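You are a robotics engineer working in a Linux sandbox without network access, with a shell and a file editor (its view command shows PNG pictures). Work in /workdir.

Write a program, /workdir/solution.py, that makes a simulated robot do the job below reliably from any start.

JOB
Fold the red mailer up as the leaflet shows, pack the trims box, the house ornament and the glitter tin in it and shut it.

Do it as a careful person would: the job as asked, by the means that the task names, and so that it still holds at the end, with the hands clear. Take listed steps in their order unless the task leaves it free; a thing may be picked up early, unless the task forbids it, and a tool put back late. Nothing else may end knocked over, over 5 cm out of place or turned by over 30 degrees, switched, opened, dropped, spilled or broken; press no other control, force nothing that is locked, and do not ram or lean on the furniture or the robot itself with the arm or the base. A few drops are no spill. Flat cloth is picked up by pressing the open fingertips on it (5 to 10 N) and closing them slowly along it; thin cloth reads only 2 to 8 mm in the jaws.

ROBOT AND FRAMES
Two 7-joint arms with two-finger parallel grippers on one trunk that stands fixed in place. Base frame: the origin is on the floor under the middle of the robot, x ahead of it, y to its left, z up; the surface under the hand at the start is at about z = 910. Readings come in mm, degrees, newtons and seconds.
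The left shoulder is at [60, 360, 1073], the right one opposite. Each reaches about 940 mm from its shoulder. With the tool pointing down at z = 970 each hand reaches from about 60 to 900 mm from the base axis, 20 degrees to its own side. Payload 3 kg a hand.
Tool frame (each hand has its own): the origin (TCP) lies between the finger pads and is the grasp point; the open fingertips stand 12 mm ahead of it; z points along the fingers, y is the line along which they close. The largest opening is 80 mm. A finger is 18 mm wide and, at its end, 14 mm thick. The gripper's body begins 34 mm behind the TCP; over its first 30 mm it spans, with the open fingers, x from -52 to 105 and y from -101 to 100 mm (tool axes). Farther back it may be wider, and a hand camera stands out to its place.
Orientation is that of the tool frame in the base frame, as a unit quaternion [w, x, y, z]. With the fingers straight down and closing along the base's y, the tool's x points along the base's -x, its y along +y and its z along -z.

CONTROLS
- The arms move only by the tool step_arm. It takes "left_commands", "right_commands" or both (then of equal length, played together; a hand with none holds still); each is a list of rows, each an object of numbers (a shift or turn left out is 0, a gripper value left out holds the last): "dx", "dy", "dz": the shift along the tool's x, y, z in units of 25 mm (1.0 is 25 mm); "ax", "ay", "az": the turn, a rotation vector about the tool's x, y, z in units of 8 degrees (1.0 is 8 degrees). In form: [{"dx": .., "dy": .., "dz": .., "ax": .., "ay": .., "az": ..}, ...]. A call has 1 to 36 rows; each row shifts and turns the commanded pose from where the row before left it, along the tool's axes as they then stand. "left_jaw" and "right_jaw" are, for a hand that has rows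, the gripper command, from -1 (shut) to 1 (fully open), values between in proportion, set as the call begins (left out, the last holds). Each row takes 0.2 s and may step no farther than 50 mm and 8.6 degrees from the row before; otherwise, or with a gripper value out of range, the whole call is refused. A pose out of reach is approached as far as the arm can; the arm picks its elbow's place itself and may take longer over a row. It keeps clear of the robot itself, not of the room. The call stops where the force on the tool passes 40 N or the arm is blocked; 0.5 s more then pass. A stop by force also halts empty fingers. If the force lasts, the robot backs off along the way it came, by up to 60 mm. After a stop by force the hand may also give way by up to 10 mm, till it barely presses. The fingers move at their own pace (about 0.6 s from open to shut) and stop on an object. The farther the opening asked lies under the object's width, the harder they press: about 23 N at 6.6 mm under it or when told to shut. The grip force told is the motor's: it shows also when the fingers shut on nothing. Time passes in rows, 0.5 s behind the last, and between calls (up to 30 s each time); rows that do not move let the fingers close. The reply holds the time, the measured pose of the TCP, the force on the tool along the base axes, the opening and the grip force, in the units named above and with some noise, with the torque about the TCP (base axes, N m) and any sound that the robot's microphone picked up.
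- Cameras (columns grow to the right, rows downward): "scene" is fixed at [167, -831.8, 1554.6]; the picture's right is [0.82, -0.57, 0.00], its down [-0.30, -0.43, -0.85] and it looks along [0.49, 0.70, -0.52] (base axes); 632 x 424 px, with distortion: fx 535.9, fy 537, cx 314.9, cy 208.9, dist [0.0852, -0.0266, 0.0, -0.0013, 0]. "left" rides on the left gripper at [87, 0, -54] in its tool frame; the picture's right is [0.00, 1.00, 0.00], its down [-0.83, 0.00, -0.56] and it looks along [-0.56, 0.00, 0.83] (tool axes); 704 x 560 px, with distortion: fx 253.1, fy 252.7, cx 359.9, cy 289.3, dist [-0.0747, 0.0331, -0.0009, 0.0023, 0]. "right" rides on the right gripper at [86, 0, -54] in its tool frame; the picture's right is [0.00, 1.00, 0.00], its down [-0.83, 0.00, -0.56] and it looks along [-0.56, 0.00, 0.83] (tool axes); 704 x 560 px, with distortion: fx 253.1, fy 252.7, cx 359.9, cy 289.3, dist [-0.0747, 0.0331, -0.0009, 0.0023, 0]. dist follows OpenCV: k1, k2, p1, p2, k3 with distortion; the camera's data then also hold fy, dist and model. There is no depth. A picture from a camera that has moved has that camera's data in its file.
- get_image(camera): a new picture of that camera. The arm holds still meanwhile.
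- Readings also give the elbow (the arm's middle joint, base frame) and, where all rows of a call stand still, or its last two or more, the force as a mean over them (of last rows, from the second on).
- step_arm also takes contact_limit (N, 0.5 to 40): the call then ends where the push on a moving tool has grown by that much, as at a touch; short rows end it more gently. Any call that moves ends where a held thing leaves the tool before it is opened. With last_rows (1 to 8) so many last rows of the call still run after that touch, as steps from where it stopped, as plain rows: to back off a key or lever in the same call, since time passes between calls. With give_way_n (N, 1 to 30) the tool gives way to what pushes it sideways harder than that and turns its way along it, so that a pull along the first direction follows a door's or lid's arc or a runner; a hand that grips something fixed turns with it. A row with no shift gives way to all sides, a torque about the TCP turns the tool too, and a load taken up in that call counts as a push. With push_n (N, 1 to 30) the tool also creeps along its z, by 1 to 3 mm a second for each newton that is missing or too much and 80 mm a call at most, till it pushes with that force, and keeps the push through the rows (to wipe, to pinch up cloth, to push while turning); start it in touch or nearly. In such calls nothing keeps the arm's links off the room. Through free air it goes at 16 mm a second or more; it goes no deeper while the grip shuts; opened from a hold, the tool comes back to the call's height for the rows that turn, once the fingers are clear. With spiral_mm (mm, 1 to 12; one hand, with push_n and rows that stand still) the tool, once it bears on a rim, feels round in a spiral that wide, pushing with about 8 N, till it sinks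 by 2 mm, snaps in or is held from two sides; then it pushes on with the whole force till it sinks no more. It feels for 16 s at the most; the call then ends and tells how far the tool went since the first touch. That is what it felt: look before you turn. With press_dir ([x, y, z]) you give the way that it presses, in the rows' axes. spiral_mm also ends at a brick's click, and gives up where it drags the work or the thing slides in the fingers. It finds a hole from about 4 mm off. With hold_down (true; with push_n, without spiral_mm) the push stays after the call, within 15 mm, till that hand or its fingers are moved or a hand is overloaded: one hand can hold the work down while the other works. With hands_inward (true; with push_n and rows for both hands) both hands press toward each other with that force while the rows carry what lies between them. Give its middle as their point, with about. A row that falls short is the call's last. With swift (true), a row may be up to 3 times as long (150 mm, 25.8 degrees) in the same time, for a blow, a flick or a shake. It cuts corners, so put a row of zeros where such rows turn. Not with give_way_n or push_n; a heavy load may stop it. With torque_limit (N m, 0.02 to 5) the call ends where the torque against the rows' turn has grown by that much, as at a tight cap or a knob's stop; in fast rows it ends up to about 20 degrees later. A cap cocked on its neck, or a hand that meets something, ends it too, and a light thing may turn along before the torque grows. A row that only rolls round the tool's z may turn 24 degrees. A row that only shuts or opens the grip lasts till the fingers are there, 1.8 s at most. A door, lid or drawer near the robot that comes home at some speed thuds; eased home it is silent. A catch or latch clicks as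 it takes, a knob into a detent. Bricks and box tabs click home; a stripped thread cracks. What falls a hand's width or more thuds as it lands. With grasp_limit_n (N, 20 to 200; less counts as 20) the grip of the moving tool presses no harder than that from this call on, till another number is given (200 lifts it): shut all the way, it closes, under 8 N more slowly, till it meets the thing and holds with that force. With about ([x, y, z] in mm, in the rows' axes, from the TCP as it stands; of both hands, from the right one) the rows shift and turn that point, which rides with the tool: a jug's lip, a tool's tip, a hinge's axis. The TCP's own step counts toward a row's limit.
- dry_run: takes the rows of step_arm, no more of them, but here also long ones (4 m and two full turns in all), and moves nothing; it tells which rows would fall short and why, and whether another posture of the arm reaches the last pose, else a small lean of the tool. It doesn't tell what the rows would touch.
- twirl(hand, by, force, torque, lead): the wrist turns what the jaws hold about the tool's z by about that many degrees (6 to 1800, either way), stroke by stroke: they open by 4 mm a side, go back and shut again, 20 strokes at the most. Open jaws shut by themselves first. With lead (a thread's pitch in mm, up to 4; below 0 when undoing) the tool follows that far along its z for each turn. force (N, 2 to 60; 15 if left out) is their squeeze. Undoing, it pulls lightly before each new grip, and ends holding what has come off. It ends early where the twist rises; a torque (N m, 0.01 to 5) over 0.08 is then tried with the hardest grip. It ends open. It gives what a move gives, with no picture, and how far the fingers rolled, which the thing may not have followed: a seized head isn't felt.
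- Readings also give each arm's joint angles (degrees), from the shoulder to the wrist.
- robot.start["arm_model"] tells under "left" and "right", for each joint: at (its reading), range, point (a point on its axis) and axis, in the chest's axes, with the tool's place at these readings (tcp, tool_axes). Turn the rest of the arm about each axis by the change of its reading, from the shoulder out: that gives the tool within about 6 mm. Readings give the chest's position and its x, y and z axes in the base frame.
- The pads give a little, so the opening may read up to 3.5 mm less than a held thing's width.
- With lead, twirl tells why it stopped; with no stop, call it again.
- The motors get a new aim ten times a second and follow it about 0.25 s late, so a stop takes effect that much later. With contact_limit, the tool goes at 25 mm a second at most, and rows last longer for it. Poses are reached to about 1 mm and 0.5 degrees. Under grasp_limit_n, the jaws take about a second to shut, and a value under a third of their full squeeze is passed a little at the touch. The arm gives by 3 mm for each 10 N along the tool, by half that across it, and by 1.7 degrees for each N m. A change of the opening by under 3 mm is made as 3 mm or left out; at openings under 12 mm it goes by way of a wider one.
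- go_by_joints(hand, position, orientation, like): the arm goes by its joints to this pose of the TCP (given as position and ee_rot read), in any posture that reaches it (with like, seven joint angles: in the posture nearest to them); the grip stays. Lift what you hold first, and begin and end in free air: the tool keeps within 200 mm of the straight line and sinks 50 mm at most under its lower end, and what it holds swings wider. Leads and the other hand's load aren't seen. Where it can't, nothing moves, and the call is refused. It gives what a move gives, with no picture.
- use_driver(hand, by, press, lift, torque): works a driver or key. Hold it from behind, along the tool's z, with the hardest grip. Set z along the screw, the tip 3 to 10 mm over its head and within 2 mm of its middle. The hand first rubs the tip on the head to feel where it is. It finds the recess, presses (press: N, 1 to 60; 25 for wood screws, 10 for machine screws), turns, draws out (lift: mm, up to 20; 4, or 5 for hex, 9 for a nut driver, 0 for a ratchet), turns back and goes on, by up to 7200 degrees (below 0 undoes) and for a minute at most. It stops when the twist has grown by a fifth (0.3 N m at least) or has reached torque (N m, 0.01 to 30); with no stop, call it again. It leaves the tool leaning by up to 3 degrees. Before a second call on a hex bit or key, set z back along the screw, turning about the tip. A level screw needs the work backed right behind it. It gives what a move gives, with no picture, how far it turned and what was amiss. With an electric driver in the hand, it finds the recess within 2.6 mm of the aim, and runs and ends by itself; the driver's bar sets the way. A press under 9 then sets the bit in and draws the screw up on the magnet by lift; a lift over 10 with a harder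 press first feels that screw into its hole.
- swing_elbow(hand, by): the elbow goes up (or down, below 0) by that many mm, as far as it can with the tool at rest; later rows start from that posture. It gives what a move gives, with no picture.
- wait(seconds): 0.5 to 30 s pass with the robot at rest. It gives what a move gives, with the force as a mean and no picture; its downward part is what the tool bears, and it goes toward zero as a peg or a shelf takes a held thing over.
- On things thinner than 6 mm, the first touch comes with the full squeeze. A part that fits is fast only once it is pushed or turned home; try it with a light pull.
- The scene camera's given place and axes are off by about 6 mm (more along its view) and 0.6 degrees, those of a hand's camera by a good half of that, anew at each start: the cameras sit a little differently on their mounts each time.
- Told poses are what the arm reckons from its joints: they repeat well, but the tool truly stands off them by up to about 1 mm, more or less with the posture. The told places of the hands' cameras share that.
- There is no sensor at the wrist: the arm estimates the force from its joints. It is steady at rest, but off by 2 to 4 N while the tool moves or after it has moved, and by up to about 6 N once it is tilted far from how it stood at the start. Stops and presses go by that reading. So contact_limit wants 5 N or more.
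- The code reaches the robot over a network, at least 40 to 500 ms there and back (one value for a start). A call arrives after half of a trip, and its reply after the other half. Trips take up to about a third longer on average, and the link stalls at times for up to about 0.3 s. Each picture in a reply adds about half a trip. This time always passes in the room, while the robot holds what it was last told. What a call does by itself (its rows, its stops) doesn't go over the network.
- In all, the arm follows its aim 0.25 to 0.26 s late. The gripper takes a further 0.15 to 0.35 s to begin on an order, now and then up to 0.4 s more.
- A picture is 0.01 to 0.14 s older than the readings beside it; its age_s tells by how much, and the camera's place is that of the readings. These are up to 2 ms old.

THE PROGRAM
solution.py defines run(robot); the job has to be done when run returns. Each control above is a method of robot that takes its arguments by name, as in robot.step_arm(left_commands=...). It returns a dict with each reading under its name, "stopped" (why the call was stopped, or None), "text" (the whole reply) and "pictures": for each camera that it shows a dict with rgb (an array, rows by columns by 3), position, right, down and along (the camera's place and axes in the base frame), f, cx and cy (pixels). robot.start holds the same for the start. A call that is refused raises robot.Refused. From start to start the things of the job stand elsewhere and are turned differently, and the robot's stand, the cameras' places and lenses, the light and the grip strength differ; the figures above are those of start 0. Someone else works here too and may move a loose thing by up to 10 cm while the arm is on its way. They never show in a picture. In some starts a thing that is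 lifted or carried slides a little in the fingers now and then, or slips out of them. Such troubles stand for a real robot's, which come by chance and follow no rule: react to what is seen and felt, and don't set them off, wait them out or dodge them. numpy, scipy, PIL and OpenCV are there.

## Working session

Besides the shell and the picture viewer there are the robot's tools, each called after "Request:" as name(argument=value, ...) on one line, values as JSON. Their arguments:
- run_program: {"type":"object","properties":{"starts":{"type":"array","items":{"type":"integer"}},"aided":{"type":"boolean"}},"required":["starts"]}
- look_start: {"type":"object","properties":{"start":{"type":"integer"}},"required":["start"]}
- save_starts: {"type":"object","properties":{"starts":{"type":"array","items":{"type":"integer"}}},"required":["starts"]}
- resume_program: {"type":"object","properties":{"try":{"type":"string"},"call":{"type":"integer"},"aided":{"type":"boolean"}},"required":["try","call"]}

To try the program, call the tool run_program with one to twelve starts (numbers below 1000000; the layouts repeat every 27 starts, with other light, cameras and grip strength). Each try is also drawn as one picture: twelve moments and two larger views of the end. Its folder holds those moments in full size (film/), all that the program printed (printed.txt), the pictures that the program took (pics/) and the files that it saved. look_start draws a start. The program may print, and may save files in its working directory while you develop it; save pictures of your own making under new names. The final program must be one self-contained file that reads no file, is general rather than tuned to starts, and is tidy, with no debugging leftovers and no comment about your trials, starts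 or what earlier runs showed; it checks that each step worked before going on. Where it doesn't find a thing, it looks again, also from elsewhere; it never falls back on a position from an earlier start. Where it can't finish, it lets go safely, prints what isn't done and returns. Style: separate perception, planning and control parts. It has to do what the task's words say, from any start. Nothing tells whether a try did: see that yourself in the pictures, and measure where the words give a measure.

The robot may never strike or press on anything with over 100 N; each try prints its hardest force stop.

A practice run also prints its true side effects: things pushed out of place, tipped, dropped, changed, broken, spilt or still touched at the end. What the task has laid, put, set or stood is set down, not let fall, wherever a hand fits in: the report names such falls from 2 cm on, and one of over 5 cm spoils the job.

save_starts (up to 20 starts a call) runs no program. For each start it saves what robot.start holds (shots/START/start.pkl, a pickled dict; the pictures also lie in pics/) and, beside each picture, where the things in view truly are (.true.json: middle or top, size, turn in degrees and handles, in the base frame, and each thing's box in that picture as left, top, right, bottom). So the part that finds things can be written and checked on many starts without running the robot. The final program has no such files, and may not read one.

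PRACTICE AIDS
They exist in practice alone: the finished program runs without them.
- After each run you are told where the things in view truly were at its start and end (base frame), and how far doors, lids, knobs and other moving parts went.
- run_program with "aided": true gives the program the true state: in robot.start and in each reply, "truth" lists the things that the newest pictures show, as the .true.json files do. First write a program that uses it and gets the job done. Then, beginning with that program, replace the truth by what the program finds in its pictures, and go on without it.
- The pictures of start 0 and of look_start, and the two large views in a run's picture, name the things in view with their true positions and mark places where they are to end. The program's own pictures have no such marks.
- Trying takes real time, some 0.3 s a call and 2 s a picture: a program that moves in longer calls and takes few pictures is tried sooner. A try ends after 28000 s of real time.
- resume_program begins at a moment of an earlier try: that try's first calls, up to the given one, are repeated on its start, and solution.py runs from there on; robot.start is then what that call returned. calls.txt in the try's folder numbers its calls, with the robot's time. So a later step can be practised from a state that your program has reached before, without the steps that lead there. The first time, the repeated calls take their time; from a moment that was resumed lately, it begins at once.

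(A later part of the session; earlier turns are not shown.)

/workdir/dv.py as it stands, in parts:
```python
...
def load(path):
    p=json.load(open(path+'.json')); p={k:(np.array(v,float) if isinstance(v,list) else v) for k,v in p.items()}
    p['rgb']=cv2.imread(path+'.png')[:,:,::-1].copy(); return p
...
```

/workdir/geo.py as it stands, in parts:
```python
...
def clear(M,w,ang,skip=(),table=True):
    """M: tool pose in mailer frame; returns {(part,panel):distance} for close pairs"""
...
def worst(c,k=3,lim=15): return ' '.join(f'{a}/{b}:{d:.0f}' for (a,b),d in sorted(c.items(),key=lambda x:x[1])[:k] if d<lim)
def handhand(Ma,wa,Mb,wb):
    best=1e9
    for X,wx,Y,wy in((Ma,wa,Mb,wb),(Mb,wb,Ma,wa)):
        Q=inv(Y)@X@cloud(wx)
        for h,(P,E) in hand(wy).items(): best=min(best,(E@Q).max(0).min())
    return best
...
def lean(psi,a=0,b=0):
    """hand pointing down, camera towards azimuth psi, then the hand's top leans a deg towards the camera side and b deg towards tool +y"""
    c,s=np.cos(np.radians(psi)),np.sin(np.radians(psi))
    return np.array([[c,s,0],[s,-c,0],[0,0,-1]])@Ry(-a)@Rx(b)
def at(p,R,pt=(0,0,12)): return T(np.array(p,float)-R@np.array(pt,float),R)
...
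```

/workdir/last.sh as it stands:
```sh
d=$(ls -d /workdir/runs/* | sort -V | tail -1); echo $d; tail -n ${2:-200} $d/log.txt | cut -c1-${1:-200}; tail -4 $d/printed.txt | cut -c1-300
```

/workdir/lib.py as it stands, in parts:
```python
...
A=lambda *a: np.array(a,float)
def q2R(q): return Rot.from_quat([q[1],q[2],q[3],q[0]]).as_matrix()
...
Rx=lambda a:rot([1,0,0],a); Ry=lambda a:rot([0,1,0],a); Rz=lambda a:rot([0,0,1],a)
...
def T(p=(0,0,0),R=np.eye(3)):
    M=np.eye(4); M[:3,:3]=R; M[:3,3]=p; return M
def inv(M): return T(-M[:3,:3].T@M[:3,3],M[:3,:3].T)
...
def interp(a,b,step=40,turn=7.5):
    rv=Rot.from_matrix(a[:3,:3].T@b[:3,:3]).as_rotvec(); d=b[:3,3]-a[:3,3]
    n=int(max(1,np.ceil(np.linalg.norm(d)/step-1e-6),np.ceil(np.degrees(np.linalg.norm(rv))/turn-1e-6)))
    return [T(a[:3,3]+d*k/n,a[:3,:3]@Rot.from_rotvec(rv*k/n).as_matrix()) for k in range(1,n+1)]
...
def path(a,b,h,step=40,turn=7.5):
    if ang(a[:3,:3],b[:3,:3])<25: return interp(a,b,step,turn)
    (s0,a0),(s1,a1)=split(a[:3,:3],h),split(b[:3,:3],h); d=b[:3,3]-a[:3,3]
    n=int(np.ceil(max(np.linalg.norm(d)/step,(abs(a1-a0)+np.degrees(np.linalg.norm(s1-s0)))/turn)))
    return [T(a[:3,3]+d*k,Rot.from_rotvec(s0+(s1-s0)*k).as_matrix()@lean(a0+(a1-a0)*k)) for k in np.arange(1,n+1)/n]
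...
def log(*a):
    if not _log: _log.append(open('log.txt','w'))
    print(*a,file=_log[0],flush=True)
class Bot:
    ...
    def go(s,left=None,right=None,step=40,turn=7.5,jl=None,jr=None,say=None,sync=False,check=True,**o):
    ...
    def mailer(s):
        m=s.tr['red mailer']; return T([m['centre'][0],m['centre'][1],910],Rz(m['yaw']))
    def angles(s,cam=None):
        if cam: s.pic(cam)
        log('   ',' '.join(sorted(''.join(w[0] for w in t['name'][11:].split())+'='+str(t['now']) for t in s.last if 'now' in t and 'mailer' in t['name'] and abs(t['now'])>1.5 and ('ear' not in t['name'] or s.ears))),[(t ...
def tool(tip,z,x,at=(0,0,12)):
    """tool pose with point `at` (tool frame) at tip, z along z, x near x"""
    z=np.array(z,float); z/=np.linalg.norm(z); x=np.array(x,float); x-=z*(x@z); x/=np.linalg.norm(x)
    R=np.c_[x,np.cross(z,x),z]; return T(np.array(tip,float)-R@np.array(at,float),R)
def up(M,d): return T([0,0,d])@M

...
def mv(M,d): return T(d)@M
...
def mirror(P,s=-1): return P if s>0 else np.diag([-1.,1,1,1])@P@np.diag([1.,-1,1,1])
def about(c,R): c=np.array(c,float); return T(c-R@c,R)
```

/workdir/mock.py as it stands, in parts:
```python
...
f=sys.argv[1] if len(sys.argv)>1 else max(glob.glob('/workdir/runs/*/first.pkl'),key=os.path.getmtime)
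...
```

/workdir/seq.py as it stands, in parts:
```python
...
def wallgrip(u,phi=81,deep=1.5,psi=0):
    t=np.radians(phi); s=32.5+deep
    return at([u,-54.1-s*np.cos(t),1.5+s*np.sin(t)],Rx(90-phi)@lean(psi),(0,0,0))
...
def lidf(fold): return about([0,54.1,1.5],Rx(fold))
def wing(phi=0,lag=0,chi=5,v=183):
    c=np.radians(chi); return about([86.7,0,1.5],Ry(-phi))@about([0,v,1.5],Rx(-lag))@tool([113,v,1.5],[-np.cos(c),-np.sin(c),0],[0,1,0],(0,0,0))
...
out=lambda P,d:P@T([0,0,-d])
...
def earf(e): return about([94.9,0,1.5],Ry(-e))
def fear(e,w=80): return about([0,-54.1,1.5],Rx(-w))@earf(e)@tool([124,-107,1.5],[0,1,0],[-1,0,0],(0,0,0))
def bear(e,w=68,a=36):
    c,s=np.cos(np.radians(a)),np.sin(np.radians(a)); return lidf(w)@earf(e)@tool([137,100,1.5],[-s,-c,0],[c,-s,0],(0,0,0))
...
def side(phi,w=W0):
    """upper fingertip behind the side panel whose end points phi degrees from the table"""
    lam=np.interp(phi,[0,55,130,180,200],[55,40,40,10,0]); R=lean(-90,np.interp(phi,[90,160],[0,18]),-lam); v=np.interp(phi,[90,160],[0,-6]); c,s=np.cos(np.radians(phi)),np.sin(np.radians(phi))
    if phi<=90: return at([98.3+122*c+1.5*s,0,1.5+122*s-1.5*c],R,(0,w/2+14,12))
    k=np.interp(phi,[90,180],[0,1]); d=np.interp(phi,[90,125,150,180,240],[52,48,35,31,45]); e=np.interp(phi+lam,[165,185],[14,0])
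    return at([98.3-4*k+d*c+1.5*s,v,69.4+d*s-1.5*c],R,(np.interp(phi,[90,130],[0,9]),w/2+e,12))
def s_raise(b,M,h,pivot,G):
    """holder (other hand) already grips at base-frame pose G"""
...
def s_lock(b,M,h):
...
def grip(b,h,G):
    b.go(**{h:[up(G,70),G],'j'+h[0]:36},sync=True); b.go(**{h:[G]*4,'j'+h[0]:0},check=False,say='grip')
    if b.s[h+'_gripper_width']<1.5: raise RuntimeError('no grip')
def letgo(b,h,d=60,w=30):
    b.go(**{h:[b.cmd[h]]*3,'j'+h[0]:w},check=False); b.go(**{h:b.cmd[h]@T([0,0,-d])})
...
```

```bash
cd /workdir; cat >> seq.py <<'E'
def endgrip(phi=84): return about([0,-54.1,1.5],Rx(90-phi))@at([74,-54.1,55],lean(0,24),(0,0,0))
def s_ears(b,M,h,w=83):
    s=1 if h=='right' else -1; o='left' if s>0 else 'right'; P=lambda X:M@mirror(X,s); go=lambda X,**o:b.go(**{h:X},**o); J=lambda w:{'j'+h[0]:w}
    grip(b,o,M@mirror(endgrip(),-s)); b.angles(o)
    B=lambda e,w:bear(e,w,38)@T([0,0,0]); X=B(32,w); d=(lidf(w)@earf(32))[:3,0]
    go([P(mv(X,d*50+A(15,0,50))),P(mv(X,d*45+A(0,0,5)))],**J(80),sync=True); go(P(X),step=12,say='astride'); b.angles(h); go([P(X)]*4,**J(0),check=False,say='pinch'); b.angles()
    if b.s[h+'_gripper_width']<1.5: raise RuntimeError('no pinch')
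    go([P(B(e,np.interp(e,[32,50],[w,80]))) for e in np.linspace(32,90,11)[1:]],say='90'); b.angles()
    X=B(90,80); go([P(mv(X,A(-4,0,0)))]*3,**J(16),check=False); b.angles()
    go(P(mv(X,A(-38,0,0))),step=5,say='push'); b.angles()
    go([P(out(mv(X,A(-44,-4,0)),16)),P(out(mv(X,A(-44,-4,0)),60))],step=8); b.angles(h)
    e0=22; f=lambda e:fear(e,84); X=out(f(e0),70)
    go([P(mv(out(X,20),A(45,0,0))),P(X)],**J(60),sync=True); go(P(f(e0)),step=15,say='astride'); go([P(f(e0))]*4,**J(5.5),check=False,say='fork'); b.angles()
    go([P(f(e)) for e in np.linspace(e0,128,20)[1:]],say='128'); b.angles()
    go(P(f(128)@T([0,0,0])),say='more'); b.angles()
    go([P(f(e)) for e in np.linspace(128,74,9)]); go([b.cmd[h]]*3,**J(24),check=False); go(out(b.cmd[h],60)); b.angles(h)
    go(mv(b.cmd[h],M[:3,0]*s*60+A(0,0,40))); letgo(b,o)
E
cat > solution.py <<'E'
import sys; sys.path.insert(0,'/workdir')
from seq import *
def run(robot):
    b=Bot(robot); b.ears=True; M=T([544.5,119,910],Rz(-82))
    log('== ears',b.n); s_ears(b,M,'left')
    b.go(right=mv(b.cmd['right'],M[:3,0]*80+A(0,0,40)))
    log('== ears2',b.n); M=b.mailer(); s_ears(b,M,'right'); b.angles('right'); b.angles('left')
E
cat > t5.py <<'E'
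from geo import *
from seq import *
H=mirror(endgrip())
print(worst(clear(H,3,dict(fw=84,bw=83,lfe=-8,lbe=-9),skip=(('f','fw'),)),5),'|',worst(clear(H,36,dict(fw=84,bw=83,lfe=72,lbe=72),skip=(('f','fw'),)),5))
for X in (bear(90,80,38),mv(bear(90,80,38),A(-38,0,0)),out(mv(bear(90,80,38),A(-44,-4,0)),16),out(mv(bear(90,80,38),A(-44,-4,0)),60),fear(22,84),fear(90,84),fear(128,84)):
    print(round(handhand(H,3,X,16)),worst(clear(X,16,dict(fw=84,bw=80,rbe=72,rfe=-8),skip=(('f','rbe'),('f','rfe'))),5))
E
python3 t5.py; python3 mock.py /workdir/runs/061_start2/first.pkl
```

```text
f+b/lfe:3 f-b/lfe:3 f+/lfe:6 f-/lfe:6 body/lfe:8 | f+b/lfe:6 f+/lfe:9 body/lfe:11 body/fw:12
34 cam/rfe:13 cam/fw:14
6 cam/fw:14
1 
3 
41 body/rlw:14
32 
23 f+b/fw:-1 f+/fw:1 f-b/fw:13 f-/fw:14
ok 41 calls
```

```bash
cd /workdir; cat > t5.py <<'E'
from geo import *
from seq import *
def endgrip(phi=84): return about([0,-54.1,1.5],Rx(90-phi))@at([76,-54.1,57],lean(0,30),(0,0,0))
def fear(e,w=80): return about([0,-54.1,1.5],Rx(-w))@earf(e)@tool([131,-100,1.5],[0,1,0],[-1,0,0],(0,0,0))
H=mirror(endgrip())
print(worst(clear(H,3,dict(fw=84,bw=83,lfe=-8,lbe=-9),skip=(('f','fw'),)),7),'|',worst(clear(H,24,dict(fw=84,bw=83,lfe=72,lbe=72),skip=(('f','fw'),)),5))
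B=bear(95,80,38)
for X in (B,mv(B,A(-30,0,0)),out(mv(B,A(-32,-4,0)),16),out(mv(B,A(-32,-4,0)),60),fear(22,84),fear(60,84),fear(90,84),fear(124,84),fear(124,84)@T([0,8,0]),fear(124,84)@T([0,-8,0])):
    print(round(handhand(H,3,X,10)),worst(clear(X,10,dict(fw=84,bw=80,rbe=72,rfe=-8),skip=(('f','rbe'),('f','rfe'))),5),X[:3,3])
print(worst(clear(fear(22,84),60,dict(fw=84,bw=83,rbe=72,rfe=-8)),5))
E
python3 t5.py
```

```text
f+b/lfe:1 f-b/lfe:1 f+/lfe:4 f-/lfe:4 body/lfe:7 body/fw:14 | f+b/lfe:3 f+/lfe:5 f-b/lfe:10 f-/lfe:10 body/lfe:12
30 cam/fw:12 [91.2 20.8 54. ]
9 cam/fw:12 [61.2 20.8 54. ]
9  [58.4  9.3 68.1]
11  [ 56.  -11.3 106.9]
50 body/rlw:12 body/rfe:13 [128.4 -45.4  48.6]
55 body/rfe:13 [113.  -27.8  50.4]
38  [ 94.9 -23.   50.9]
24 f+b/fw:5 f+/fw:8 body/fw:12 [ 74.7 -29.1  50.3]
20 f+b/fw:1 f+/fw:4 body/fw:12 f-b/fw:14 f-/fw:14 [ 68.1 -33.6  49.8]
30 f+b/fw:7 f+/fw:11 body/fw:12 [ 81.3 -24.7  50.7]
f-b/rfe:4 f-/rfe:4 body/rlw:9 f+/rbe:12 body/rfe:13
```

```bash
cd /workdir; cat > t5.py <<'E'
from geo import *
from seq import *
def endgrip(phi=84): return about([0,-54.1,1.5],Rx(90-phi))@at([72,-54.1,55],lean(0,24),(0,0,0))
H=mirror(endgrip())
print(worst(clear(H,3,dict(fw=84,bw=83,lfe=-8,lbe=-9),skip=(('f','fw'),)),7),'|',worst(clear(H,24,dict(fw=84,bw=83,lfe=72,lbe=72),skip=(('f','fw'),)),5))
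for a in (25,15,8):
  B=bear(92,80,a)
  for X in (B,mv(B,A(-32,0,0)),out(mv(B,A(-34,-4,0)),16),out(mv(B,A(-34,-4,0)),60)):
    print(a,round(handhand(H,3,X,12)),worst(clear(X,12,dict(fw=84,bw=80,rbe=72,rfe=-8),skip=(('f','rbe'),('f','rfe'))),5,25),X[:3,3])
E
python3 t5.py
```

```text
f+b/lfe:5 f-b/lfe:5 f+/lfe:8 f-/lfe:8 body/lfe:8 body/fw:11 | f+b/lfe:6 f+/lfe:9 body/lfe:10 f-/lfe:10 f-b/lfe:11
25 32 box/l:8 box/rlw:9 f+/bw:20 f-/bw:20 cam/fw:21 [93.4 20.6 54. ]
25 18 box/l:8 box/rlw:10 f+/bw:20 f-/bw:20 cam/fw:21 [61.4 20.6 54. ]
25 18 box/l:17 box/rlw:18 [59.2 12.5 69.5]
25 20  [ 58.5   1.1 112. ]
15 43 box/l:1 box/rlw:1 l7/rlw:20 body/rbe:20 l7/l:21 [93.4 20.6 54. ]
15 25 box/l:1 box/rlw:5 l7/l:19 body/rbe:20 f+/bw:22 [61.4 20.6 54. ]
15 25 box/l:8 box/rlw:9 box/tf:22 [59.3 15.2 69.9]
15 29 box/l:17 box/rlw:18 box/tf:22 [ 58.9  11.4 113.8]
8 44 box/l:-5 box/rlw:-4 l7/rlw:9 l7/l:11 l7/tf:15 [93.4 20.6 54. ]
8 24 box/l:-5 box/rlw:5 l7/l:9 l7/tf:12 l7/rlw:15 [61.4 20.6 54. ]
8 25 box/l:1 box/rlw:7 l7/l:14 l7/tf:16 box/tf:19 [59.4 17.2 70. ]
8 30 box/l:6 box/rlw:8 box/tf:9 l7/tf:20 [ 59.1  18.7 114. ]
```

```bash
cd /workdir; python3 - <<'E'
s=open('seq.py').read()
s=s.replace("at([74,-54.1,55],lean(0,24)","at([72,-54.1,55],lean(0,24)")
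s=s.replace("tool([124,-107,1.5],[0,1,0]","tool([130,-100,1.5],[0,1,0]")
s=s.replace("""    X=B(90,80); go([P(mv(X,A(-4,0,0)))]*3,**J(16),check=False); b.angles()
    go(P(mv(X,A(-38,0,0))),step=5,say='push'); b.angles()
    go([P(out(mv(X,A(-44,-4,0)),16)),P(out(mv(X,A(-44,-4,0)),60))],step=8); b.angles(h)""","""    go([P(mv(B(90,80),A(-4,0,0)))]*3,**J(14),check=False); b.angles(); X=bear(90,80,27)
    go([P(mv(X,A(-8,0,0))),P(mv(X,A(-36,0,0)))],step=5,say='push'); b.angles()
    go([P(out(mv(X,A(-40,-3,0)),20)),P(out(mv(X,A(-40,-3,0)),60))],step=8); b.angles(h)""")
s=s.replace("""np.linspace(e0,128,20)[1:]],say='128'); b.angles()
    go(P(f(128)@T([0,0,0])),say='more'); b.angles()
    go([P(f(e)) for e in np.linspace(128,74,9)]); go([b.cmd[h]]*3,**J(24),check=False)""","""np.linspace(e0,122,20)[1:]],say='122'); b.angles()
    go([P(f(122)@T([0,7,0]))]*2,**J(14),check=False); go([P(f(122)@T([0,13,0]))]*2,say='more'); b.angles()
    go([P(f(e)) for e in np.linspace(122,76,8)]); go([b.cmd[h]]*3,**J(24),check=False)""")
open('seq.py','w').write(s)
E
python3 mock.py /workdir/runs/061_start2/first.pkl
```

```text
ok 43 calls
```

Request:
resume_program(try="060_start2", call=91, aided=true)

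```text
start 2: the program crashed; ended at 253 s after 51 calls; force stops 0; side effects: mailer front is still touched; mailer right back ear is still touched; picture: runs/063_start2/film.png
truly, at the start (base frame, mm): red mailer middle [630.0, 126.0, 911.0], turned -92.0 degrees; trims box middle [798.0, -95.0, 919.0], turned 25.0 degrees; red mailer inside top [634.0, 126.0, 913.0], turned -92.0 degrees; house ornament middle [500.0, -160.0, 919.0], turned -166.0 degrees; glitter tin middle [640.0, -185.0, 919.0], turned -36.0 degrees; red door gable middle [502.0, -350.0, 975.0], turned -135.0 degrees; window wall middle [442.0, -290.0, 949.0], turned -135.0 degrees; window wall middle [472.0, -320.0, 949.0], turned -135.0 degrees; snowy tree middle [565.0, -257.0, 957.0], turned -90.0 degrees; blue window gable middle [531.0, -380.0, 975.0], turned -135.0 degrees; red mailer left front ear middle [546.0, 248.0, 911.0], turned to -0.0 degrees (shut 90.0, open 0.0); red mailer front wall middle [542.0, 129.0, 911.0], turned to 0.0 degrees (shut 90.0, open 0.0); snowy tree middle [618.0, -310.0, 957.0], turned -90.0 degrees; red mailer left outer wall middle [633.0, 259.0, 911.0], turned to -0.0 degrees (shut 90.0, open 0.0); wall holder middle [487.0, -335.0, 919.0], turned -135.0 degrees; red mailer left wall top middle [634.0, 296.0, 911.0], turned to 0.0 degrees (shut 90.0, open 0.0)
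truly, at the end (base frame, mm): red mailer middle [551.0, 127.0, 912.0], turned -76.0 degrees; trims box middle [798.0, -95.0, 919.0], turned 25.0 degrees; red mailer inside top [554.0, 128.0, 913.0], turned -76.0 degrees; house ornament middle [500.0, -160.0, 919.0], turned -167.0 degrees; glitter tin middle [640.0, -185.0, 919.0], turned -36.0 degrees; red mailer right back ear middle [622.0, 25.0, 945.0], turned to 28.1 degrees (shut 90.0, open 0.0); red mailer left front ear middle [492.0, 218.0, 946.0], turned to 71.5 degrees (shut 90.0, open 0.0); red mailer right outer wall middle [582.0, -2.0, 912.0], turned to 0.1 degrees (shut 90.0, open 0.0); red mailer right wall top middle [591.0, -38.0, 912.0], turned to -0.1 degrees (shut 90.0, open 0.0); red mailer front wall middle [495.0, 113.0, 945.0], turned to 84.0 degrees (shut 90.0, open 0.0); red mailer right front ear middle [521.0, -3.0, 944.0], turned to -6.5 degrees (shut 90.0, open 0.0); red mailer right inner wall middle [600.0, -74.0, 912.0], turned to 0.0 degrees (shut 90.0, open 0.0); red mailer right lid wing middle [639.0, 33.0, 1031.0], turned to -1.3 degrees (shut 90.0, open 0.0); red mailer left back ear middle [559.0, 235.0, 946.0], turned to 71.2 degrees (shut 90.0, open 0.0); red mailer left outer wall middle [519.0, 256.0, 912.0], turned to 0.1 degrees (shut 90.0, open 0.0); red mailer left wall top middle [510.0, 292.0, 912.0], turned to -0.0 degrees (shut 90.0, open 0.0)
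truly, parts that move: red mailer left front ear turns from 90 (shut) to 0 (open) degrees: -0 at the start, -8.4 to 129 on the way, 71.5 at the end; red mailer front wall turns from 90 (shut) to 0 (open) degrees: 0 at the start, 0 to 84.2 on the way, 84 at the end; red mailer left outer wall turns from 90 (shut) to 0 (open) degrees: -0 at the start, -0 to 0.2 on the way, 0.1 at the end; red mailer left wall top turns from 90 (shut) to 0 (open) degrees: 0 at the start, 0 to 0 on the way, -0 at the end; red mailer left lid wing turns from 90 (shut) to 0 (open) degrees: 0.6 at the start, -0.4 to 0.6 on the way, -0.4 at the end; red mailer left back ear turns from 90 (shut) to 0 (open) degrees: -11.1 at the start, -11.1 to 135.2 on the way, 71.2 at the end; red mailer right lid wing turns from 90 (shut) to 0 (open) degrees: 0.9 at the start, -1.3 to 0.9 on the way, -1.3 at the end; red mailer right inner wall turns from 90 (shut) to 0 (open) degrees: 0 at the start, 0 to 0 on the way, 0 at the end
Traceback (most recent call last):
  File "solution.py", line 7, in run
    log('== ears2',b.n); M=b.mailer(); s_ears(b,M,'right'); b.angles('right'); b.angles('left')
                                       ~~~~~~^^^^^^^^^^^^^
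  File "/workdir/seq.py", line 196, in s_ears
    if b.s[h+'_gripper_width']<1.5: raise RuntimeError('no pinch')
                                    ^^^^^^^^^^^^^^^^^^^^^^^^^^^^^^
RuntimeError: no pinch
```

```bash
cd /workdir; bash last.sh 220
```

```text
/workdir/runs/063_start2
== ears 0
#3 t=177.8 grip r p[495.5  38.9 963.8] e[ 0.1 -0.5 -0.9] 0.4 F[0.6 0.8 1. ] w2.8 
    bw=82.7 fw=83.8 lbe=-11.1 rbe=-11.1 rfe=-6.5 [([544.0, 118.0, 912.0], -82.0, 0)]
#8 t=188.2 astride l p[563.7 253.2 959.7] e[ 0.2 -0.4 -0.1] 0.3 F[ 0.8 -1.5 -0.3] w79.8 
    bw=79.8 fw=83.9 lbe=-11.1 lfe=-8.4 rfe=-6.5 [([544.0, 118.0, 912.0], -82.0, 0)]
#10 t=191.5 pinch l p[563.8 253.8 960.4] e[0.3 0.2 0.6] 0.1 F[-1.9  0.9  0. ] w2.8 
    fw=84.1 lbe=32.2 lfe=-8.4 rbe=-11.1 rfe=-6.5 [([545.0, 118.0, 912.0], -82.0, 0)]
#12 t=195.0 90 l p[552.4 215.2 965.1] e[ 0.7 -0.6  1.1] 0.4 F[-2.8  2.2  1.7] w2.8 
    bw=79.3 fw=83.9 lbe=89.7 lfe=-8.4 rfe=-6.5 [([545.0, 118.0, 912.0], -82.0, 0)]
    bw=79.5 fw=84.0 lbe=87.4 lfe=-8.4 rfe=-6.5 [([545.0, 118.0, 912.0], -82.0, 0)]
#15 t=199.7 push l p[557.4 179.7 965.3] e[ 0.7 -0.5  1.3] 0.1 F[-3.3  1.6 -0.5] w13.8 
    bw=80.0 fw=83.8 lbe=135.2 lfe=-8.4 rfe=-6.5 [([546.0, 117.0, 912.0], -82.0, 0)]
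    bw=72.7 fw=83.8 lbe=71.3 lfe=-8.4 rbe=-11.1 rfe=-6.5 [([545.0, 118.0, 912.0], -82.0, 0)]
#22 t=209.8 astride l p[481.2 237.7 958.6] e[-0.2 -1.1  0.1] 0.3 F[-2.7  1.2 -0.9] w59.8 
#23 t=212.1 fork l p[481.5 237.8 958.4] e[ 0.1 -1.  -0.1] 0.3 F[-4.3  3.1 -1.4] w5.5 
    bw=73.5 fw=83.6 lbe=71.3 lfe=16.5 rbe=-11.1 rfe=-6.5 [([546.0, 118.0, 912.0], -83.0, 0)]
#25 t=218.1 122 l p[505.5 190.9 960.1] e[ 0.6  0.4 -0.2] 0.2 F[-1.2  0.2  1.2] w5.5 
    bw=74.1 fw=83.7 lbe=71.2 lfe=119.4 rbe=-11.1 rfe=-6.5 [([544.0, 118.0, 912.0], -82.0, 0)]
#28 t=221.4 more l p[501.  179.7 960.2] e[1.4 1.1 0.7] 0.3 F[2.6 5.3 3.2] w14.0 
    bw=74.2 fw=83.8 lbe=71.2 lfe=129.0 rbe=-11.1 rfe=-6.5 [([543.0, 118.0, 912.0], -81.0, 0)]
    bw=74.7 fw=83.7 lbe=71.2 lfe=71.6 rbe=-11.1 rfe=-6.5 [([545.0, 118.0, 912.0], -82.0, 0)]
== ears2 41
#44 t=243.9 grip l p[476.2 180.2 965.3] e[ 0.3 -0.8  0.6] 0.1 F[-2.3 -0.1  0.9] w2.8 
    bw=75.0 fw=84.0 lbe=71.2 lfe=71.6 rfe=-6.5 [([545.0, 118.0, 912.0], -82.0, 0)]
#49 t=249.9 astride r p[601.4  -7.5 961.1] e[ 1.  -1.4  1.3] 0.1 F[ 1.6 -0.4  1.6] w80.0 
    fw=84.2 lbe=71.2 lfe=71.6 rbe=-13.6 rfe=-6.5 [([545.0, 120.0, 911.0], -81.0, 0)]
#51 t=253.0 pinch r p[601.1  -8.  961.3] e[ 0.7 -1.9  1.5] 0.4 F[ 0.2 -1.8  4.3] w0.0 
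    fw=84.0 lbe=71.2 lfe=71.5 rbe=28.1 rfe=-6.5 [([551.0, 127.0, 912.0], -76.0, 0)]
  File "/workdir/seq.py", line 196, in s_ears
    if b.s[h+'_gripper_width']<1.5: raise RuntimeError('no pinch')
                                    ^^^^^^^^^^^^^^^^^^^^^^^^^^^^^^
RuntimeError: no pinch
```

```bash
cd /workdir; python3 - <<'E'
s=open('seq.py').read()
s=s.replace("""    B=lambda e,w:bear(e,w,38)@T([0,0,0]); X=B(32,w); d=(lidf(w)@earf(32))[:3,0]
    go([P(mv(X,d*50+A(15,0,50))),P(mv(X,d*45+A(0,0,5)))],**J(80),sync=True); go(P(X),step=12,say='astride')""","""    w=b.tr['red mailer back wall']['now']; B=lambda e,w:bear(e,w,38); X=B(32,w); E=(lidf(w)@earf(32))[:3,:3]; S=lambda a,al,n:P(mv(bear(32,w,a),E@[al,0,n]))
    go([up(S(25,65,8),50),S(25,50,8)],**J(80),sync=True); go([S(25,17,8),S(25,15,-6),S(38,0,-6)],step=10,say='astride')""")
s=s.replace("""go([P(out(mv(X,A(-40,-3,0)),20)),P(out(mv(X,A(-40,-3,0)),60))],step=8)""","""go([P(mv(X,A(*d))) for d in((-28,-9,0),(-14,-15,1),(4,-17,2),(14,-17,4),(14,-30,50))],step=8)""")
open('seq.py','w').write(s)
E
python3 mock.py /workdir/runs/063_start2/st003.pkl
```

```text
ok 43 calls
```

Request:
resume_program(try="060_start2", call=91, aided=true)

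```text
start 2: the program ran to its end; ended at 300 s after 82 calls; force stops 0; side effects: none; picture: runs/064_start2/film.png
truly, at the start (base frame, mm): red mailer middle [630.0, 126.0, 911.0], turned -92.0 degrees; trims box middle [798.0, -95.0, 919.0], turned 25.0 degrees; red mailer inside top [634.0, 126.0, 913.0], turned -92.0 degrees; house ornament middle [500.0, -160.0, 919.0], turned -166.0 degrees; glitter tin middle [640.0, -185.0, 919.0], turned -36.0 degrees; red door gable middle [502.0, -350.0, 975.0], turned -135.0 degrees; window wall middle [442.0, -290.0, 949.0], turned -135.0 degrees; window wall middle [472.0, -320.0, 949.0], turned -135.0 degrees; snowy tree middle [565.0, -257.0, 957.0], turned -90.0 degrees; blue window gable middle [531.0, -380.0, 975.0], turned -135.0 degrees; red mailer left front ear middle [546.0, 248.0, 911.0], turned to -0.0 degrees (shut 90.0, open 0.0); red mailer front wall middle [542.0, 129.0, 911.0], turned to 0.0 degrees (shut 90.0, open 0.0); snowy tree middle [618.0, -310.0, 957.0], turned -90.0 degrees; red mailer left outer wall middle [633.0, 259.0, 911.0], turned to -0.0 degrees (shut 90.0, open 0.0); wall holder middle [487.0, -335.0, 919.0], turned -135.0 degrees; red mailer left wall top middle [634.0, 296.0, 911.0], turned to 0.0 degrees (shut 90.0, open 0.0)
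truly, at the end (base frame, mm): red mailer middle [545.0, 117.0, 911.0], turned -82.0 degrees; trims box middle [798.0, -95.0, 919.0], turned 25.0 degrees; red mailer inside top [549.0, 118.0, 913.0], turned -82.0 degrees; house ornament middle [500.0, -160.0, 919.0], turned -167.0 degrees; glitter tin middle [640.0, -185.0, 919.0], turned -36.0 degrees; red mailer left front ear middle [496.0, 214.0, 946.0], turned to 70.6 degrees (shut 90.0, open 0.0); red mailer front wall middle [488.0, 109.0, 945.0], turned to 84.1 degrees (shut 90.0, open 0.0); red mailer left back ear middle [569.0, 225.0, 948.0], turned to 70.2 degrees (shut 90.0, open 0.0); red mailer right lid wing middle [640.0, 17.0, 1029.0], turned to -0.9 degrees (shut 90.0, open 0.0); red mailer right front ear middle [525.0, 11.0, 946.0], turned to 72.0 degrees (shut 90.0, open 0.0); red mailer left outer wall middle [526.0, 248.0, 912.0], turned to 0.3 degrees (shut 90.0, open 0.0); red mailer left lid wing middle [603.0, 238.0, 1030.0], turned to 11.4 degrees (shut 90.0, open 0.0); red mailer left wall top middle [521.0, 285.0, 912.0], turned to -0.1 degrees (shut 90.0, open 0.0); red mailer right back ear middle [597.0, 21.0, 948.0], turned to 72.2 degrees (shut 90.0, open 0.0); red mailer right wall top middle [569.0, -51.0, 912.0], turned to -0.1 degrees (shut 90.0, open 0.0); red mailer right outer wall middle [563.0, -14.0, 912.0], turned to 0.3 degrees (shut 90.0, open 0.0)
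truly, parts that move: red mailer left front ear turns from 90 (shut) to 0 (open) degrees: -0 at the start, -8.4 to 128.2 on the way, 70.6 at the end; red mailer front wall turns from 90 (shut) to 0 (open) degrees: 0 at the start, 0 to 84.2 on the way, 84.1 at the end; red mailer left outer wall turns from 90 (shut) to 0 (open) degrees: -0 at the start, -0 to 0.6 on the way, 0.3 at the end; red mailer left wall top turns from 90 (shut) to 0 (open) degrees: 0 at the start, -0.1 to 0 on the way, -0.1 at the end; red mailer left lid wing turns from 90 (shut) to 0 (open) degrees: 0.6 at the start, 0.6 to 14.5 on the way, 11.4 at the end; red mailer left back ear turns from 90 (shut) to 0 (open) degrees: -11.1 at the start, -11.1 to 134.2 on the way, 70.2 at the end; red mailer right lid wing turns from 90 (shut) to 0 (open) degrees: 0.9 at the start, -1 to 0.9 on the way, -0.9 at the end; red mailer right inner wall turns from 90 (shut) to 0 (open) degrees: 0 at the start, 0 to 0 on the way, 0 at the end
```

```bash
cd /workdir; bash last.sh 220
```

```text
/workdir/runs/064_start2
== ears 0
#3 t=177.8 grip r p[495.5  38.9 963.8] e[ 0.1 -0.5 -0.9] 0.3 F[0.4 1.1 0.7] w2.8 
    bw=82.7 fw=83.9 lbe=-11.1 rbe=-11.1 rfe=-6.5 [([544.0, 118.0, 912.0], -82.0, 0)]
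#8 t=189.1 astride l p[568.3 257.5 958.8] e[-0.   0.1 -0.4] 0.2 F[-2.3  0.6  0.4] w79.8 
    bw=74.7 fw=84.0 lbe=-11.1 lfe=-8.4 llw=13.2 rfe=-6.5 [([545.0, 118.0, 912.0], -82.0, 0)]
#10 t=191.6 pinch l p[564.7 254.8 960.1] e[0.9 1.2 0.2] 0.4 F[-0.7  2.3  1.1] w2.5 
    fw=84.2 lbe=32.9 lfe=-8.4 llw=7.3 rbe=-11.1 rfe=-6.5 [([546.0, 116.0, 912.0], -83.0, 0)]
#12 t=195.2 90 l p[551.4 214.3 964.9] e[-0.3 -1.5  0.9] 0.5 F[-5.3  0.3  4.6] w2.3 
    bw=79.6 fw=82.9 lbe=89.9 lfe=-8.4 llw=11.3 rfe=-6.5 [([547.0, 117.0, 912.0], -83.0, 0)]
    bw=79.7 fw=83.2 lbe=86.2 lfe=-8.4 llw=11.3 rfe=-6.5 [([547.0, 117.0, 912.0], -83.0, 0)]
#15 t=199.7 push l p[556.7 179.1 963.7] e[-0.  -1.1 -0.3] 0.5 F[-3.4  2.3  0.2] w14.5 
    bw=77.8 fw=83.9 lbe=134.2 lfe=-8.4 llw=11.3 rfe=-6.5 [([545.0, 118.0, 912.0], -82.0, 0)]
    fw=84.0 lbe=70.3 lfe=-8.4 llw=11.3 rbe=-11.1 rfe=-6.5 [([545.0, 118.0, 912.0], -82.0, 0)]
#22 t=211.9 astride l p[480.8 239.1 959.7] e[-0.6  0.3  1.2] 0.3 F[-0.9 -0.1  0.4] w59.6 
#23 t=214.3 fork l p[481.3 239.1 959.3] e[-0.1  0.3  0.8] 0.3 F[-1.6  1.6  1.9] w5.1 
    bw=77.2 fw=83.8 lbe=70.3 lfe=16.9 rbe=-11.1 rfe=-6.5 [([546.0, 118.0, 912.0], -83.0, 0)]
#25 t=219.4 122 l p[505.  191.3 961.4] e[0.1 0.8 1.1] 0.4 F[-2.6  2.1 -0.2] w4.8 
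    bw=77.0 fw=83.7 lbe=70.3 lfe=119.3 llw=11.3 rbe=-11.1 rfe=-6.5 [([545.0, 118.0, 912.0], -82.0, 0)]
#28 t=222.6 more l p[500.5 180.9 961. ] e[0.9 2.3 1.5] 0.2 F[0.3 7.  3.2] w13.3 
    bw=76.9 fw=83.6 lbe=70.3 lfe=128.2 llw=11.3 rbe=-11.1 rfe=-6.5 [([543.0, 118.0, 912.0], -81.0, 0)]
    bw=76.8 fw=83.9 lbe=70.3 lfe=70.7 llw=11.3 rbe=-11.1 rfe=-6.5 [([545.0, 118.0, 912.0], -82.0, 0)]
== ears2 41
#44 t=245.7 grip l p[476.6 180.3 964.5] e[ 0.7 -0.7 -0.2] 0.3 F[-1.4  1.  -0.3] w2.8 
    bw=76.7 fw=84.1 lbe=70.3 lfe=70.7 llw=11.4 rfe=-6.5 [([545.0, 117.0, 912.0], -82.0, 0)]
#49 t=252.4 astride r p[610.8  -7.3 961.1] e[-0.3  0.5  1. ] 0.3 F[-0.9  1.9  0.9] w79.8 
    fw=84.1 lbe=70.3 lfe=70.7 rbe=-11.1 rfe=-6.5 [([545.0, 117.0, 912.0], -82.0, 0)]
#51 t=254.8 pinch r p[606.   -5.7 962.1] e[ 0.3 -0.3  0.8] 0.5 F[-0.1  0.2  0.4] w2.8 
    fw=84.2 lbe=70.2 lfe=70.6 rbe=31.8 rfe=-6.5 [([545.0, 118.0, 912.0], -82.0, 0)]
#53 t=258.3 90 r p[578.8  25.8 965.5] e[ 0.2 -1.1  1.5] 0.6 F[ 1.7 -0.9  0.9] w2.8 
    bw=80.1 fw=84.2 lbe=70.2 lfe=70.6 rbe=89.6 rfe=-6.5 [([545.0, 118.0, 912.0], -82.0, 0)]
    bw=80.6 fw=84.2 lbe=70.2 lfe=70.6 rbe=89.3 rfe=-6.5 [([545.0, 118.0, 912.0], -82.0, 0)]
#56 t=262.8 push r p[573.   63.5 964.7] e[-0.6  1.   0.7] 0.4 F[1.4 0.5 0.8] w13.8 
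    bw=81.1 fw=84.1 lbe=70.2 lfe=70.6 rbe=137.7 rfe=-6.5 [([545.0, 118.0, 912.0], -82.0, 0)]
    fw=84.1 lbe=70.2 lfe=70.6 rbe=72.2 rfe=-6.5 [([545.0, 118.0, 912.0], -82.0, 0)]
#63 t=274.4 astride r p[517.1 -14.7 958.9] e[-0.3 -0.1  0.4] 0.7 F[0.7 0.9 1.2] w59.8 
#64 t=276.9 fork r p[516.9 -15.  958.8] e[-0.5 -0.4  0.3] 0.6 F[ 0.1 -0.1  0.9] w6.0 
    bw=79.2 fw=83.9 lbe=70.2 lfe=70.6 rbe=72.2 rfe=16.6 [([546.0, 118.0, 912.0], -81.0, 0)]
#66 t=282.1 122 r p[527.   37.6 960.9] e[ 0.4 -0.8  0.6] 0.2 F[ 0.1  0.2 -0.5] w5.8 
    bw=78.7 fw=83.9 lbe=70.2 lfe=70.6 rbe=72.2 rfe=120.2 [([545.0, 118.0, 912.0], -82.0, 0)]
#69 t=285.3 more r p[519.6  47.  960.7] e[ 1.3 -1.3  1.2] 0.2 F[ 2.9 -2.   1.9] w13.6 
    bw=78.5 fw=84.0 lbe=70.2 lfe=70.6 rbe=72.2 rfe=131.2 [([543.0, 117.0, 912.0], -83.0, 0)]
    bw=78.1 fw=84.1 lbe=70.2 lfe=70.6 rbe=72.2 rfe=72.0 [([545.0, 117.0, 912.0], -82.0, 0)]
    fw=84.1 lbe=70.2 lfe=70.6 llw=11.4 rbe=72.2 rfe=72.0 [([545.0, 117.0, 911.0], -82.0, 0)]
    fw=84.1 lbe=70.2 lfe=70.6 llw=11.4 rbe=72.2 rfe=72.0 [([545.0, 117.0, 911.0], -82.0, 0)]
```

```bash
cd /workdir; cat > t5.py <<'E'
from geo import *
from seq import *
st=pickle.load(open('runs/064_start2/st003.pkl','rb')); M=T([544.5,119,910],Rz(-82)); s=-1
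P=lambda X:M@mirror(X,s); w=82.7
E=(lidf(w)@earf(32))[:3,:3]; S=lambda a,al,n:P(mv(bear(32,w,a),E@[al,0,n]))
cur=T(st['left_position'],q2R(st['left_ee_rot']))
for x in [up(S(25,65,8),50),S(25,50,8),S(25,17,8),S(25,15,-6),S(38,0,-6)]:
    for X in path(cur,x,'left',10,7.5): print(X[:3,3],worst(clear(inv(M)@X,80,dict(fw=84,bw=83.5,l=1.4,lbe=-11,lfe=-8)),3,12))
    cur=x; print('--')
for n in ('st005','st007','st008'):
    try:
        st=pickle.load(open('runs/064_start2/%s.pkl'%n,'rb')); print(n,[(t['name'][11:],t['now']) for t in st['truth'] if 'now' in t and abs(t['now'])>.3],st['left_joint angles'])
    except Exception as e: pass
E
python3 t5.py
```

```text
[ 598.7  311.2 1045.8] 
[ 595.7  310.8 1044.7] 
[ 592.8  310.3 1043.6] 
[ 589.8  309.9 1042.5] 
[ 586.9  309.4 1041.4] 
[ 583.9  308.9 1040.3] 
[ 581.   308.5 1039.2] 
[ 578.   308.  1038.1] f-/llw:12
[ 575.1  307.5 1037. ] f-/llw:9
[ 572.1  307.1 1035.9] f-/llw:6
[ 569.2  306.6 1034.8] f-/llw:4
[ 566.3  306.2 1033.7] f-/llw:2
[ 563.3  305.7 1032.6] f-/llw:0
[ 560.4  305.2 1031.5] f-/llw:-2
[ 557.4  304.8 1030.5] f-/llw:2
[ 554.5  304.3 1029.4] f-/llw:9
[ 551.5  303.8 1028.3] 
[ 548.6  303.4 1027.2] 
[ 545.6  302.9 1026.1] 
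[ 542.7  302.5 1025. ] 
[ 539.7  302.  1023.9] 
[ 536.8  301.5 1022.8] 
[ 533.9  301.1 1021.7] 
[ 530.9  300.6 1020.6] 
[ 528.   300.1 1019.5] 
[ 525.   299.7 1018.4] 
[ 522.1  299.2 1017.3] 
[ 519.1  298.8 1016.2] 
[ 516.2  298.3 1015.1] 
--
[ 517.8  296.4 1006.6] 
[519.4 294.5 998.1] 
[521.  292.5 989.6] 
[522.6 290.6 981.1] 
[524.2 288.7 972.6] 
[525.8 286.8 964.1] 
--
[531.  280.5 963.5] 
[536.3 274.1 963. ] box/llw:9
[541.6 267.8 962.4] box/llw:6
[546.8 261.5 961.9] box/llw:3 f+/lbe:6
--
[552.8 265.2 961. ] box/llw:-1 f+/lbe:6
[558.7 268.9 960.2] box/llw:-6 f+b/lbe:12
--
[563.5 263.2 959.7] box/llw:-6 f+b/lbe:11 body/lfe:12
[568.3 257.4 959.2] box/llw:-5 body/lfe:8 f+b/lbe:11
--
st008 [('left lid wing', 13.2), ('left back ear', -11.1), ('right lid wing', 0.9), ('left outer wall', 0.5), ('right back ear', -11.1), ('right front ear', -6.5), ('lid', 1.1), ('front wall', 83.9), ('back wall', 74.7), ('left front ear', -8.4)] [2.7, 0.1, 6.4, 141.3, 62.3, 29.1, -92.3]
```

```bash
cd /workdir
cat >> seq.py <<'E'
def lidtop(w,u=45): return at([u,54.1+218*np.cos(np.radians(w))+1.5,218],lean(0,15),(0,-40,0))
def s_sides(b,M):
    L=lambda X:M@mirror(X); U=M[:3,0]
    G=L(wallgrip(45,84)); grip(b,'left',G); s_raise(b,M,'right',239,G)
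    b.go(right=[M@side(t) for t in np.r_[68:90:4,90]],say='90'); b.angles(); b.go(right=[M@side(t) for t in np.r_[86:36:-6]]); b.go(right=[mv(b.cmd['right'],U*60),mv(b.cmd['right'],U*60+A(0,0,100))]); b.angles()
    letgo(b,'left'); b.go(left=mv(b.cmd['left'],-U*150+A(0,0,40))); b.angles('left'); log('== wrap',b.n); M=b.mailer()
    G=M@wallgrip(45,84); grip(b,'right',G); s_raise(b,M,'left',100,G)
    b.go(left=[L(side(t)) for t in np.r_[68:160:4,160]],say='160'); b.angles()
    b.go(right=M@about([0,-54.1,1.5],Rx(-6.5))@inv(M)@G,step=3,say='upright'); b.angles()
    letgo(b,'right',w=20); b.angles('right'); log('== lid',b.n)
    b.go(right=[M@mv(lidtop(83),A(30,-90,50)),M@up(lidtop(72),45),M@lidtop(72)],jr=80,say='behind'); b.angles('right')
    b.go(right=M@lidtop(90.5),step=8,say='lid'); b.angles('right'); b.angles('scene')
    s_lock(b,M,'left'); b.angles('right')
E
cat > solution.py <<'E'
import sys; sys.path.insert(0,'/workdir')
from seq import *
def run(robot):
    b=Bot(robot); b.ears=True; M=T([545,117.3,910],Rz(-82))
    s_sides(b,M)
E
python3 - <<'E'
from geo import *
from seq import *
print(lidtop(90)@[0,-40,0,1],lidtop(90)[:3,3])
for X in(lidtop(90),lidtop(72)): print(worst(clear(X,80,dict(fw=90,bw=80)),4),handhand(X,80,mirror(side(160)),50),handhand(X,80,mirror(side(236)),50))
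E
python3 mock.py /workdir/runs/064_start2/st080.pkl
```

```text
[ 45.   55.6 218.    1. ] [ 45.   15.6 218. ]
body/tf:15 48.77667118157984 30.34802395663899
body/tf:15 48.77667118157984 39.23492110880312
ok 33 calls
```

Request:
resume_program(try="064_start2", call=173, aided=true)

```text
start 2: the program ran to its end; ended at 427 s after 76 calls; force stops 0; side effects: church tree0 tipped; church tree0 was pushed out of place; mailer flap is still touched; mailer left side is still touched; mailer left inner is still touched; mailer left roll is still touched; picture: runs/065_start2/film.png
truly, at the start (base frame, mm): red mailer middle [630.0, 126.0, 911.0], turned -92.0 degrees; trims box middle [798.0, -95.0, 919.0], turned 25.0 degrees; red mailer inside top [634.0, 126.0, 913.0], turned -92.0 degrees; house ornament middle [500.0, -160.0, 919.0], turned -166.0 degrees; glitter tin middle [640.0, -185.0, 919.0], turned -36.0 degrees; red door gable middle [502.0, -350.0, 975.0], turned -135.0 degrees; window wall middle [442.0, -290.0, 949.0], turned -135.0 degrees; window wall middle [472.0, -320.0, 949.0], turned -135.0 degrees; snowy tree middle [565.0, -257.0, 957.0], turned -90.0 degrees; blue window gable middle [531.0, -380.0, 975.0], turned -135.0 degrees; red mailer left front ear middle [546.0, 248.0, 911.0], turned to -0.0 degrees (shut 90.0, open 0.0); red mailer front wall middle [542.0, 129.0, 911.0], turned to 0.0 degrees (shut 90.0, open 0.0); snowy tree middle [618.0, -310.0, 957.0], turned -90.0 degrees; red mailer left outer wall middle [633.0, 259.0, 911.0], turned to -0.0 degrees (shut 90.0, open 0.0); wall holder middle [487.0, -335.0, 919.0], turned -135.0 degrees; red mailer left wall top middle [634.0, 296.0,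 911.0], turned to 0.0 degrees (shut 90.0, open 0.0)
truly, at the end (base frame, mm): red mailer middle [544.0, 123.0, 911.0], turned -87.0 degrees; trims box middle [798.0, -95.0, 919.0], turned 25.0 degrees; red mailer inside top [548.0, 124.0, 913.0], turned -87.0 degrees; house ornament middle [500.0, -160.0, 919.0], turned -167.0 degrees; glitter tin middle [640.0, -185.0, 919.0], turned -36.0 degrees; red mailer left inner wall middle [541.0, 204.0, 953.0], turned to 106.9 degrees (shut 90.0, open 0.0); red mailer left outer wall middle [540.0, 222.0, 946.0], turned to 89.2 degrees (shut 90.0, open 0.0); red mailer left front ear middle [507.0, 217.0, 946.0], turned to 89.4 degrees (shut 90.0, open 0.0); red mailer left wall top middle [540.0, 220.0, 982.0], turned to 50.8 degrees (shut 90.0, open 0.0); red mailer left back ear middle [584.0, 220.0, 951.0], turned to 89.1 degrees (shut 90.0, open 0.0); red mailer tuck flap middle [637.0, 127.0, 1093.0], turned to 68.9 degrees (shut 90.0, open 0.0); red mailer front wall middle [487.0, 121.0, 945.0], turned to 84.6 degrees (shut 90.0, open 0.0); red mailer back wall middle [611.0, 126.0, 943.0], turned to 67.7 degrees (shut 90.0, open 0.0); red mailer left lid wing middle [632.0, 239.0, 1025.0], turned to 11.6 degrees (shut 90.0, open 0.0); red mailer lid middle [642.0, 128.0, 1024.0], turned to 2.3 degrees (shut 90.0, open 0.0); red mailer right lid wing middle [647.0, 16.0, 1023.0], turned to -0.8 degrees (shut 90.0, open 0.0)
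truly, parts that move: red mailer left front ear turns from 90 (shut) to 0 (open) degrees: -0 at the start, -8.4 to 128.2 on the way, 89.4 at the end; red mailer front wall turns from 90 (shut) to 0 (open) degrees: 0 at the start, 0 to 89.6 on the way, 84.6 at the end; red mailer left outer wall turns from 90 (shut) to 0 (open) degrees: -0 at the start, -0 to 90.4 on the way, 89.2 at the end; red mailer left wall top turns from 90 (shut) to 0 (open) degrees: 0 at the start, -0.1 to 66 on the way, 50.8 at the end; red mailer left lid wing turns from 90 (shut) to 0 (open) degrees: 0.6 at the start, 0.6 to 14.5 on the way, 11.6 at the end; red mailer left back ear turns from 90 (shut) to 0 (open) degrees: -11.1 at the start, -11.1 to 134.2 on the way, 89.1 at the end; red mailer right lid wing turns from 90 (shut) to 0 (open) degrees: 0.9 at the start, -1 to 0.9 on the way, -0.8 at the end; red mailer right inner wall turns from 90 (shut) to 0 (open) degrees: 0 at the start, 0 to 6.5 on the way, 1.3 at the end
```

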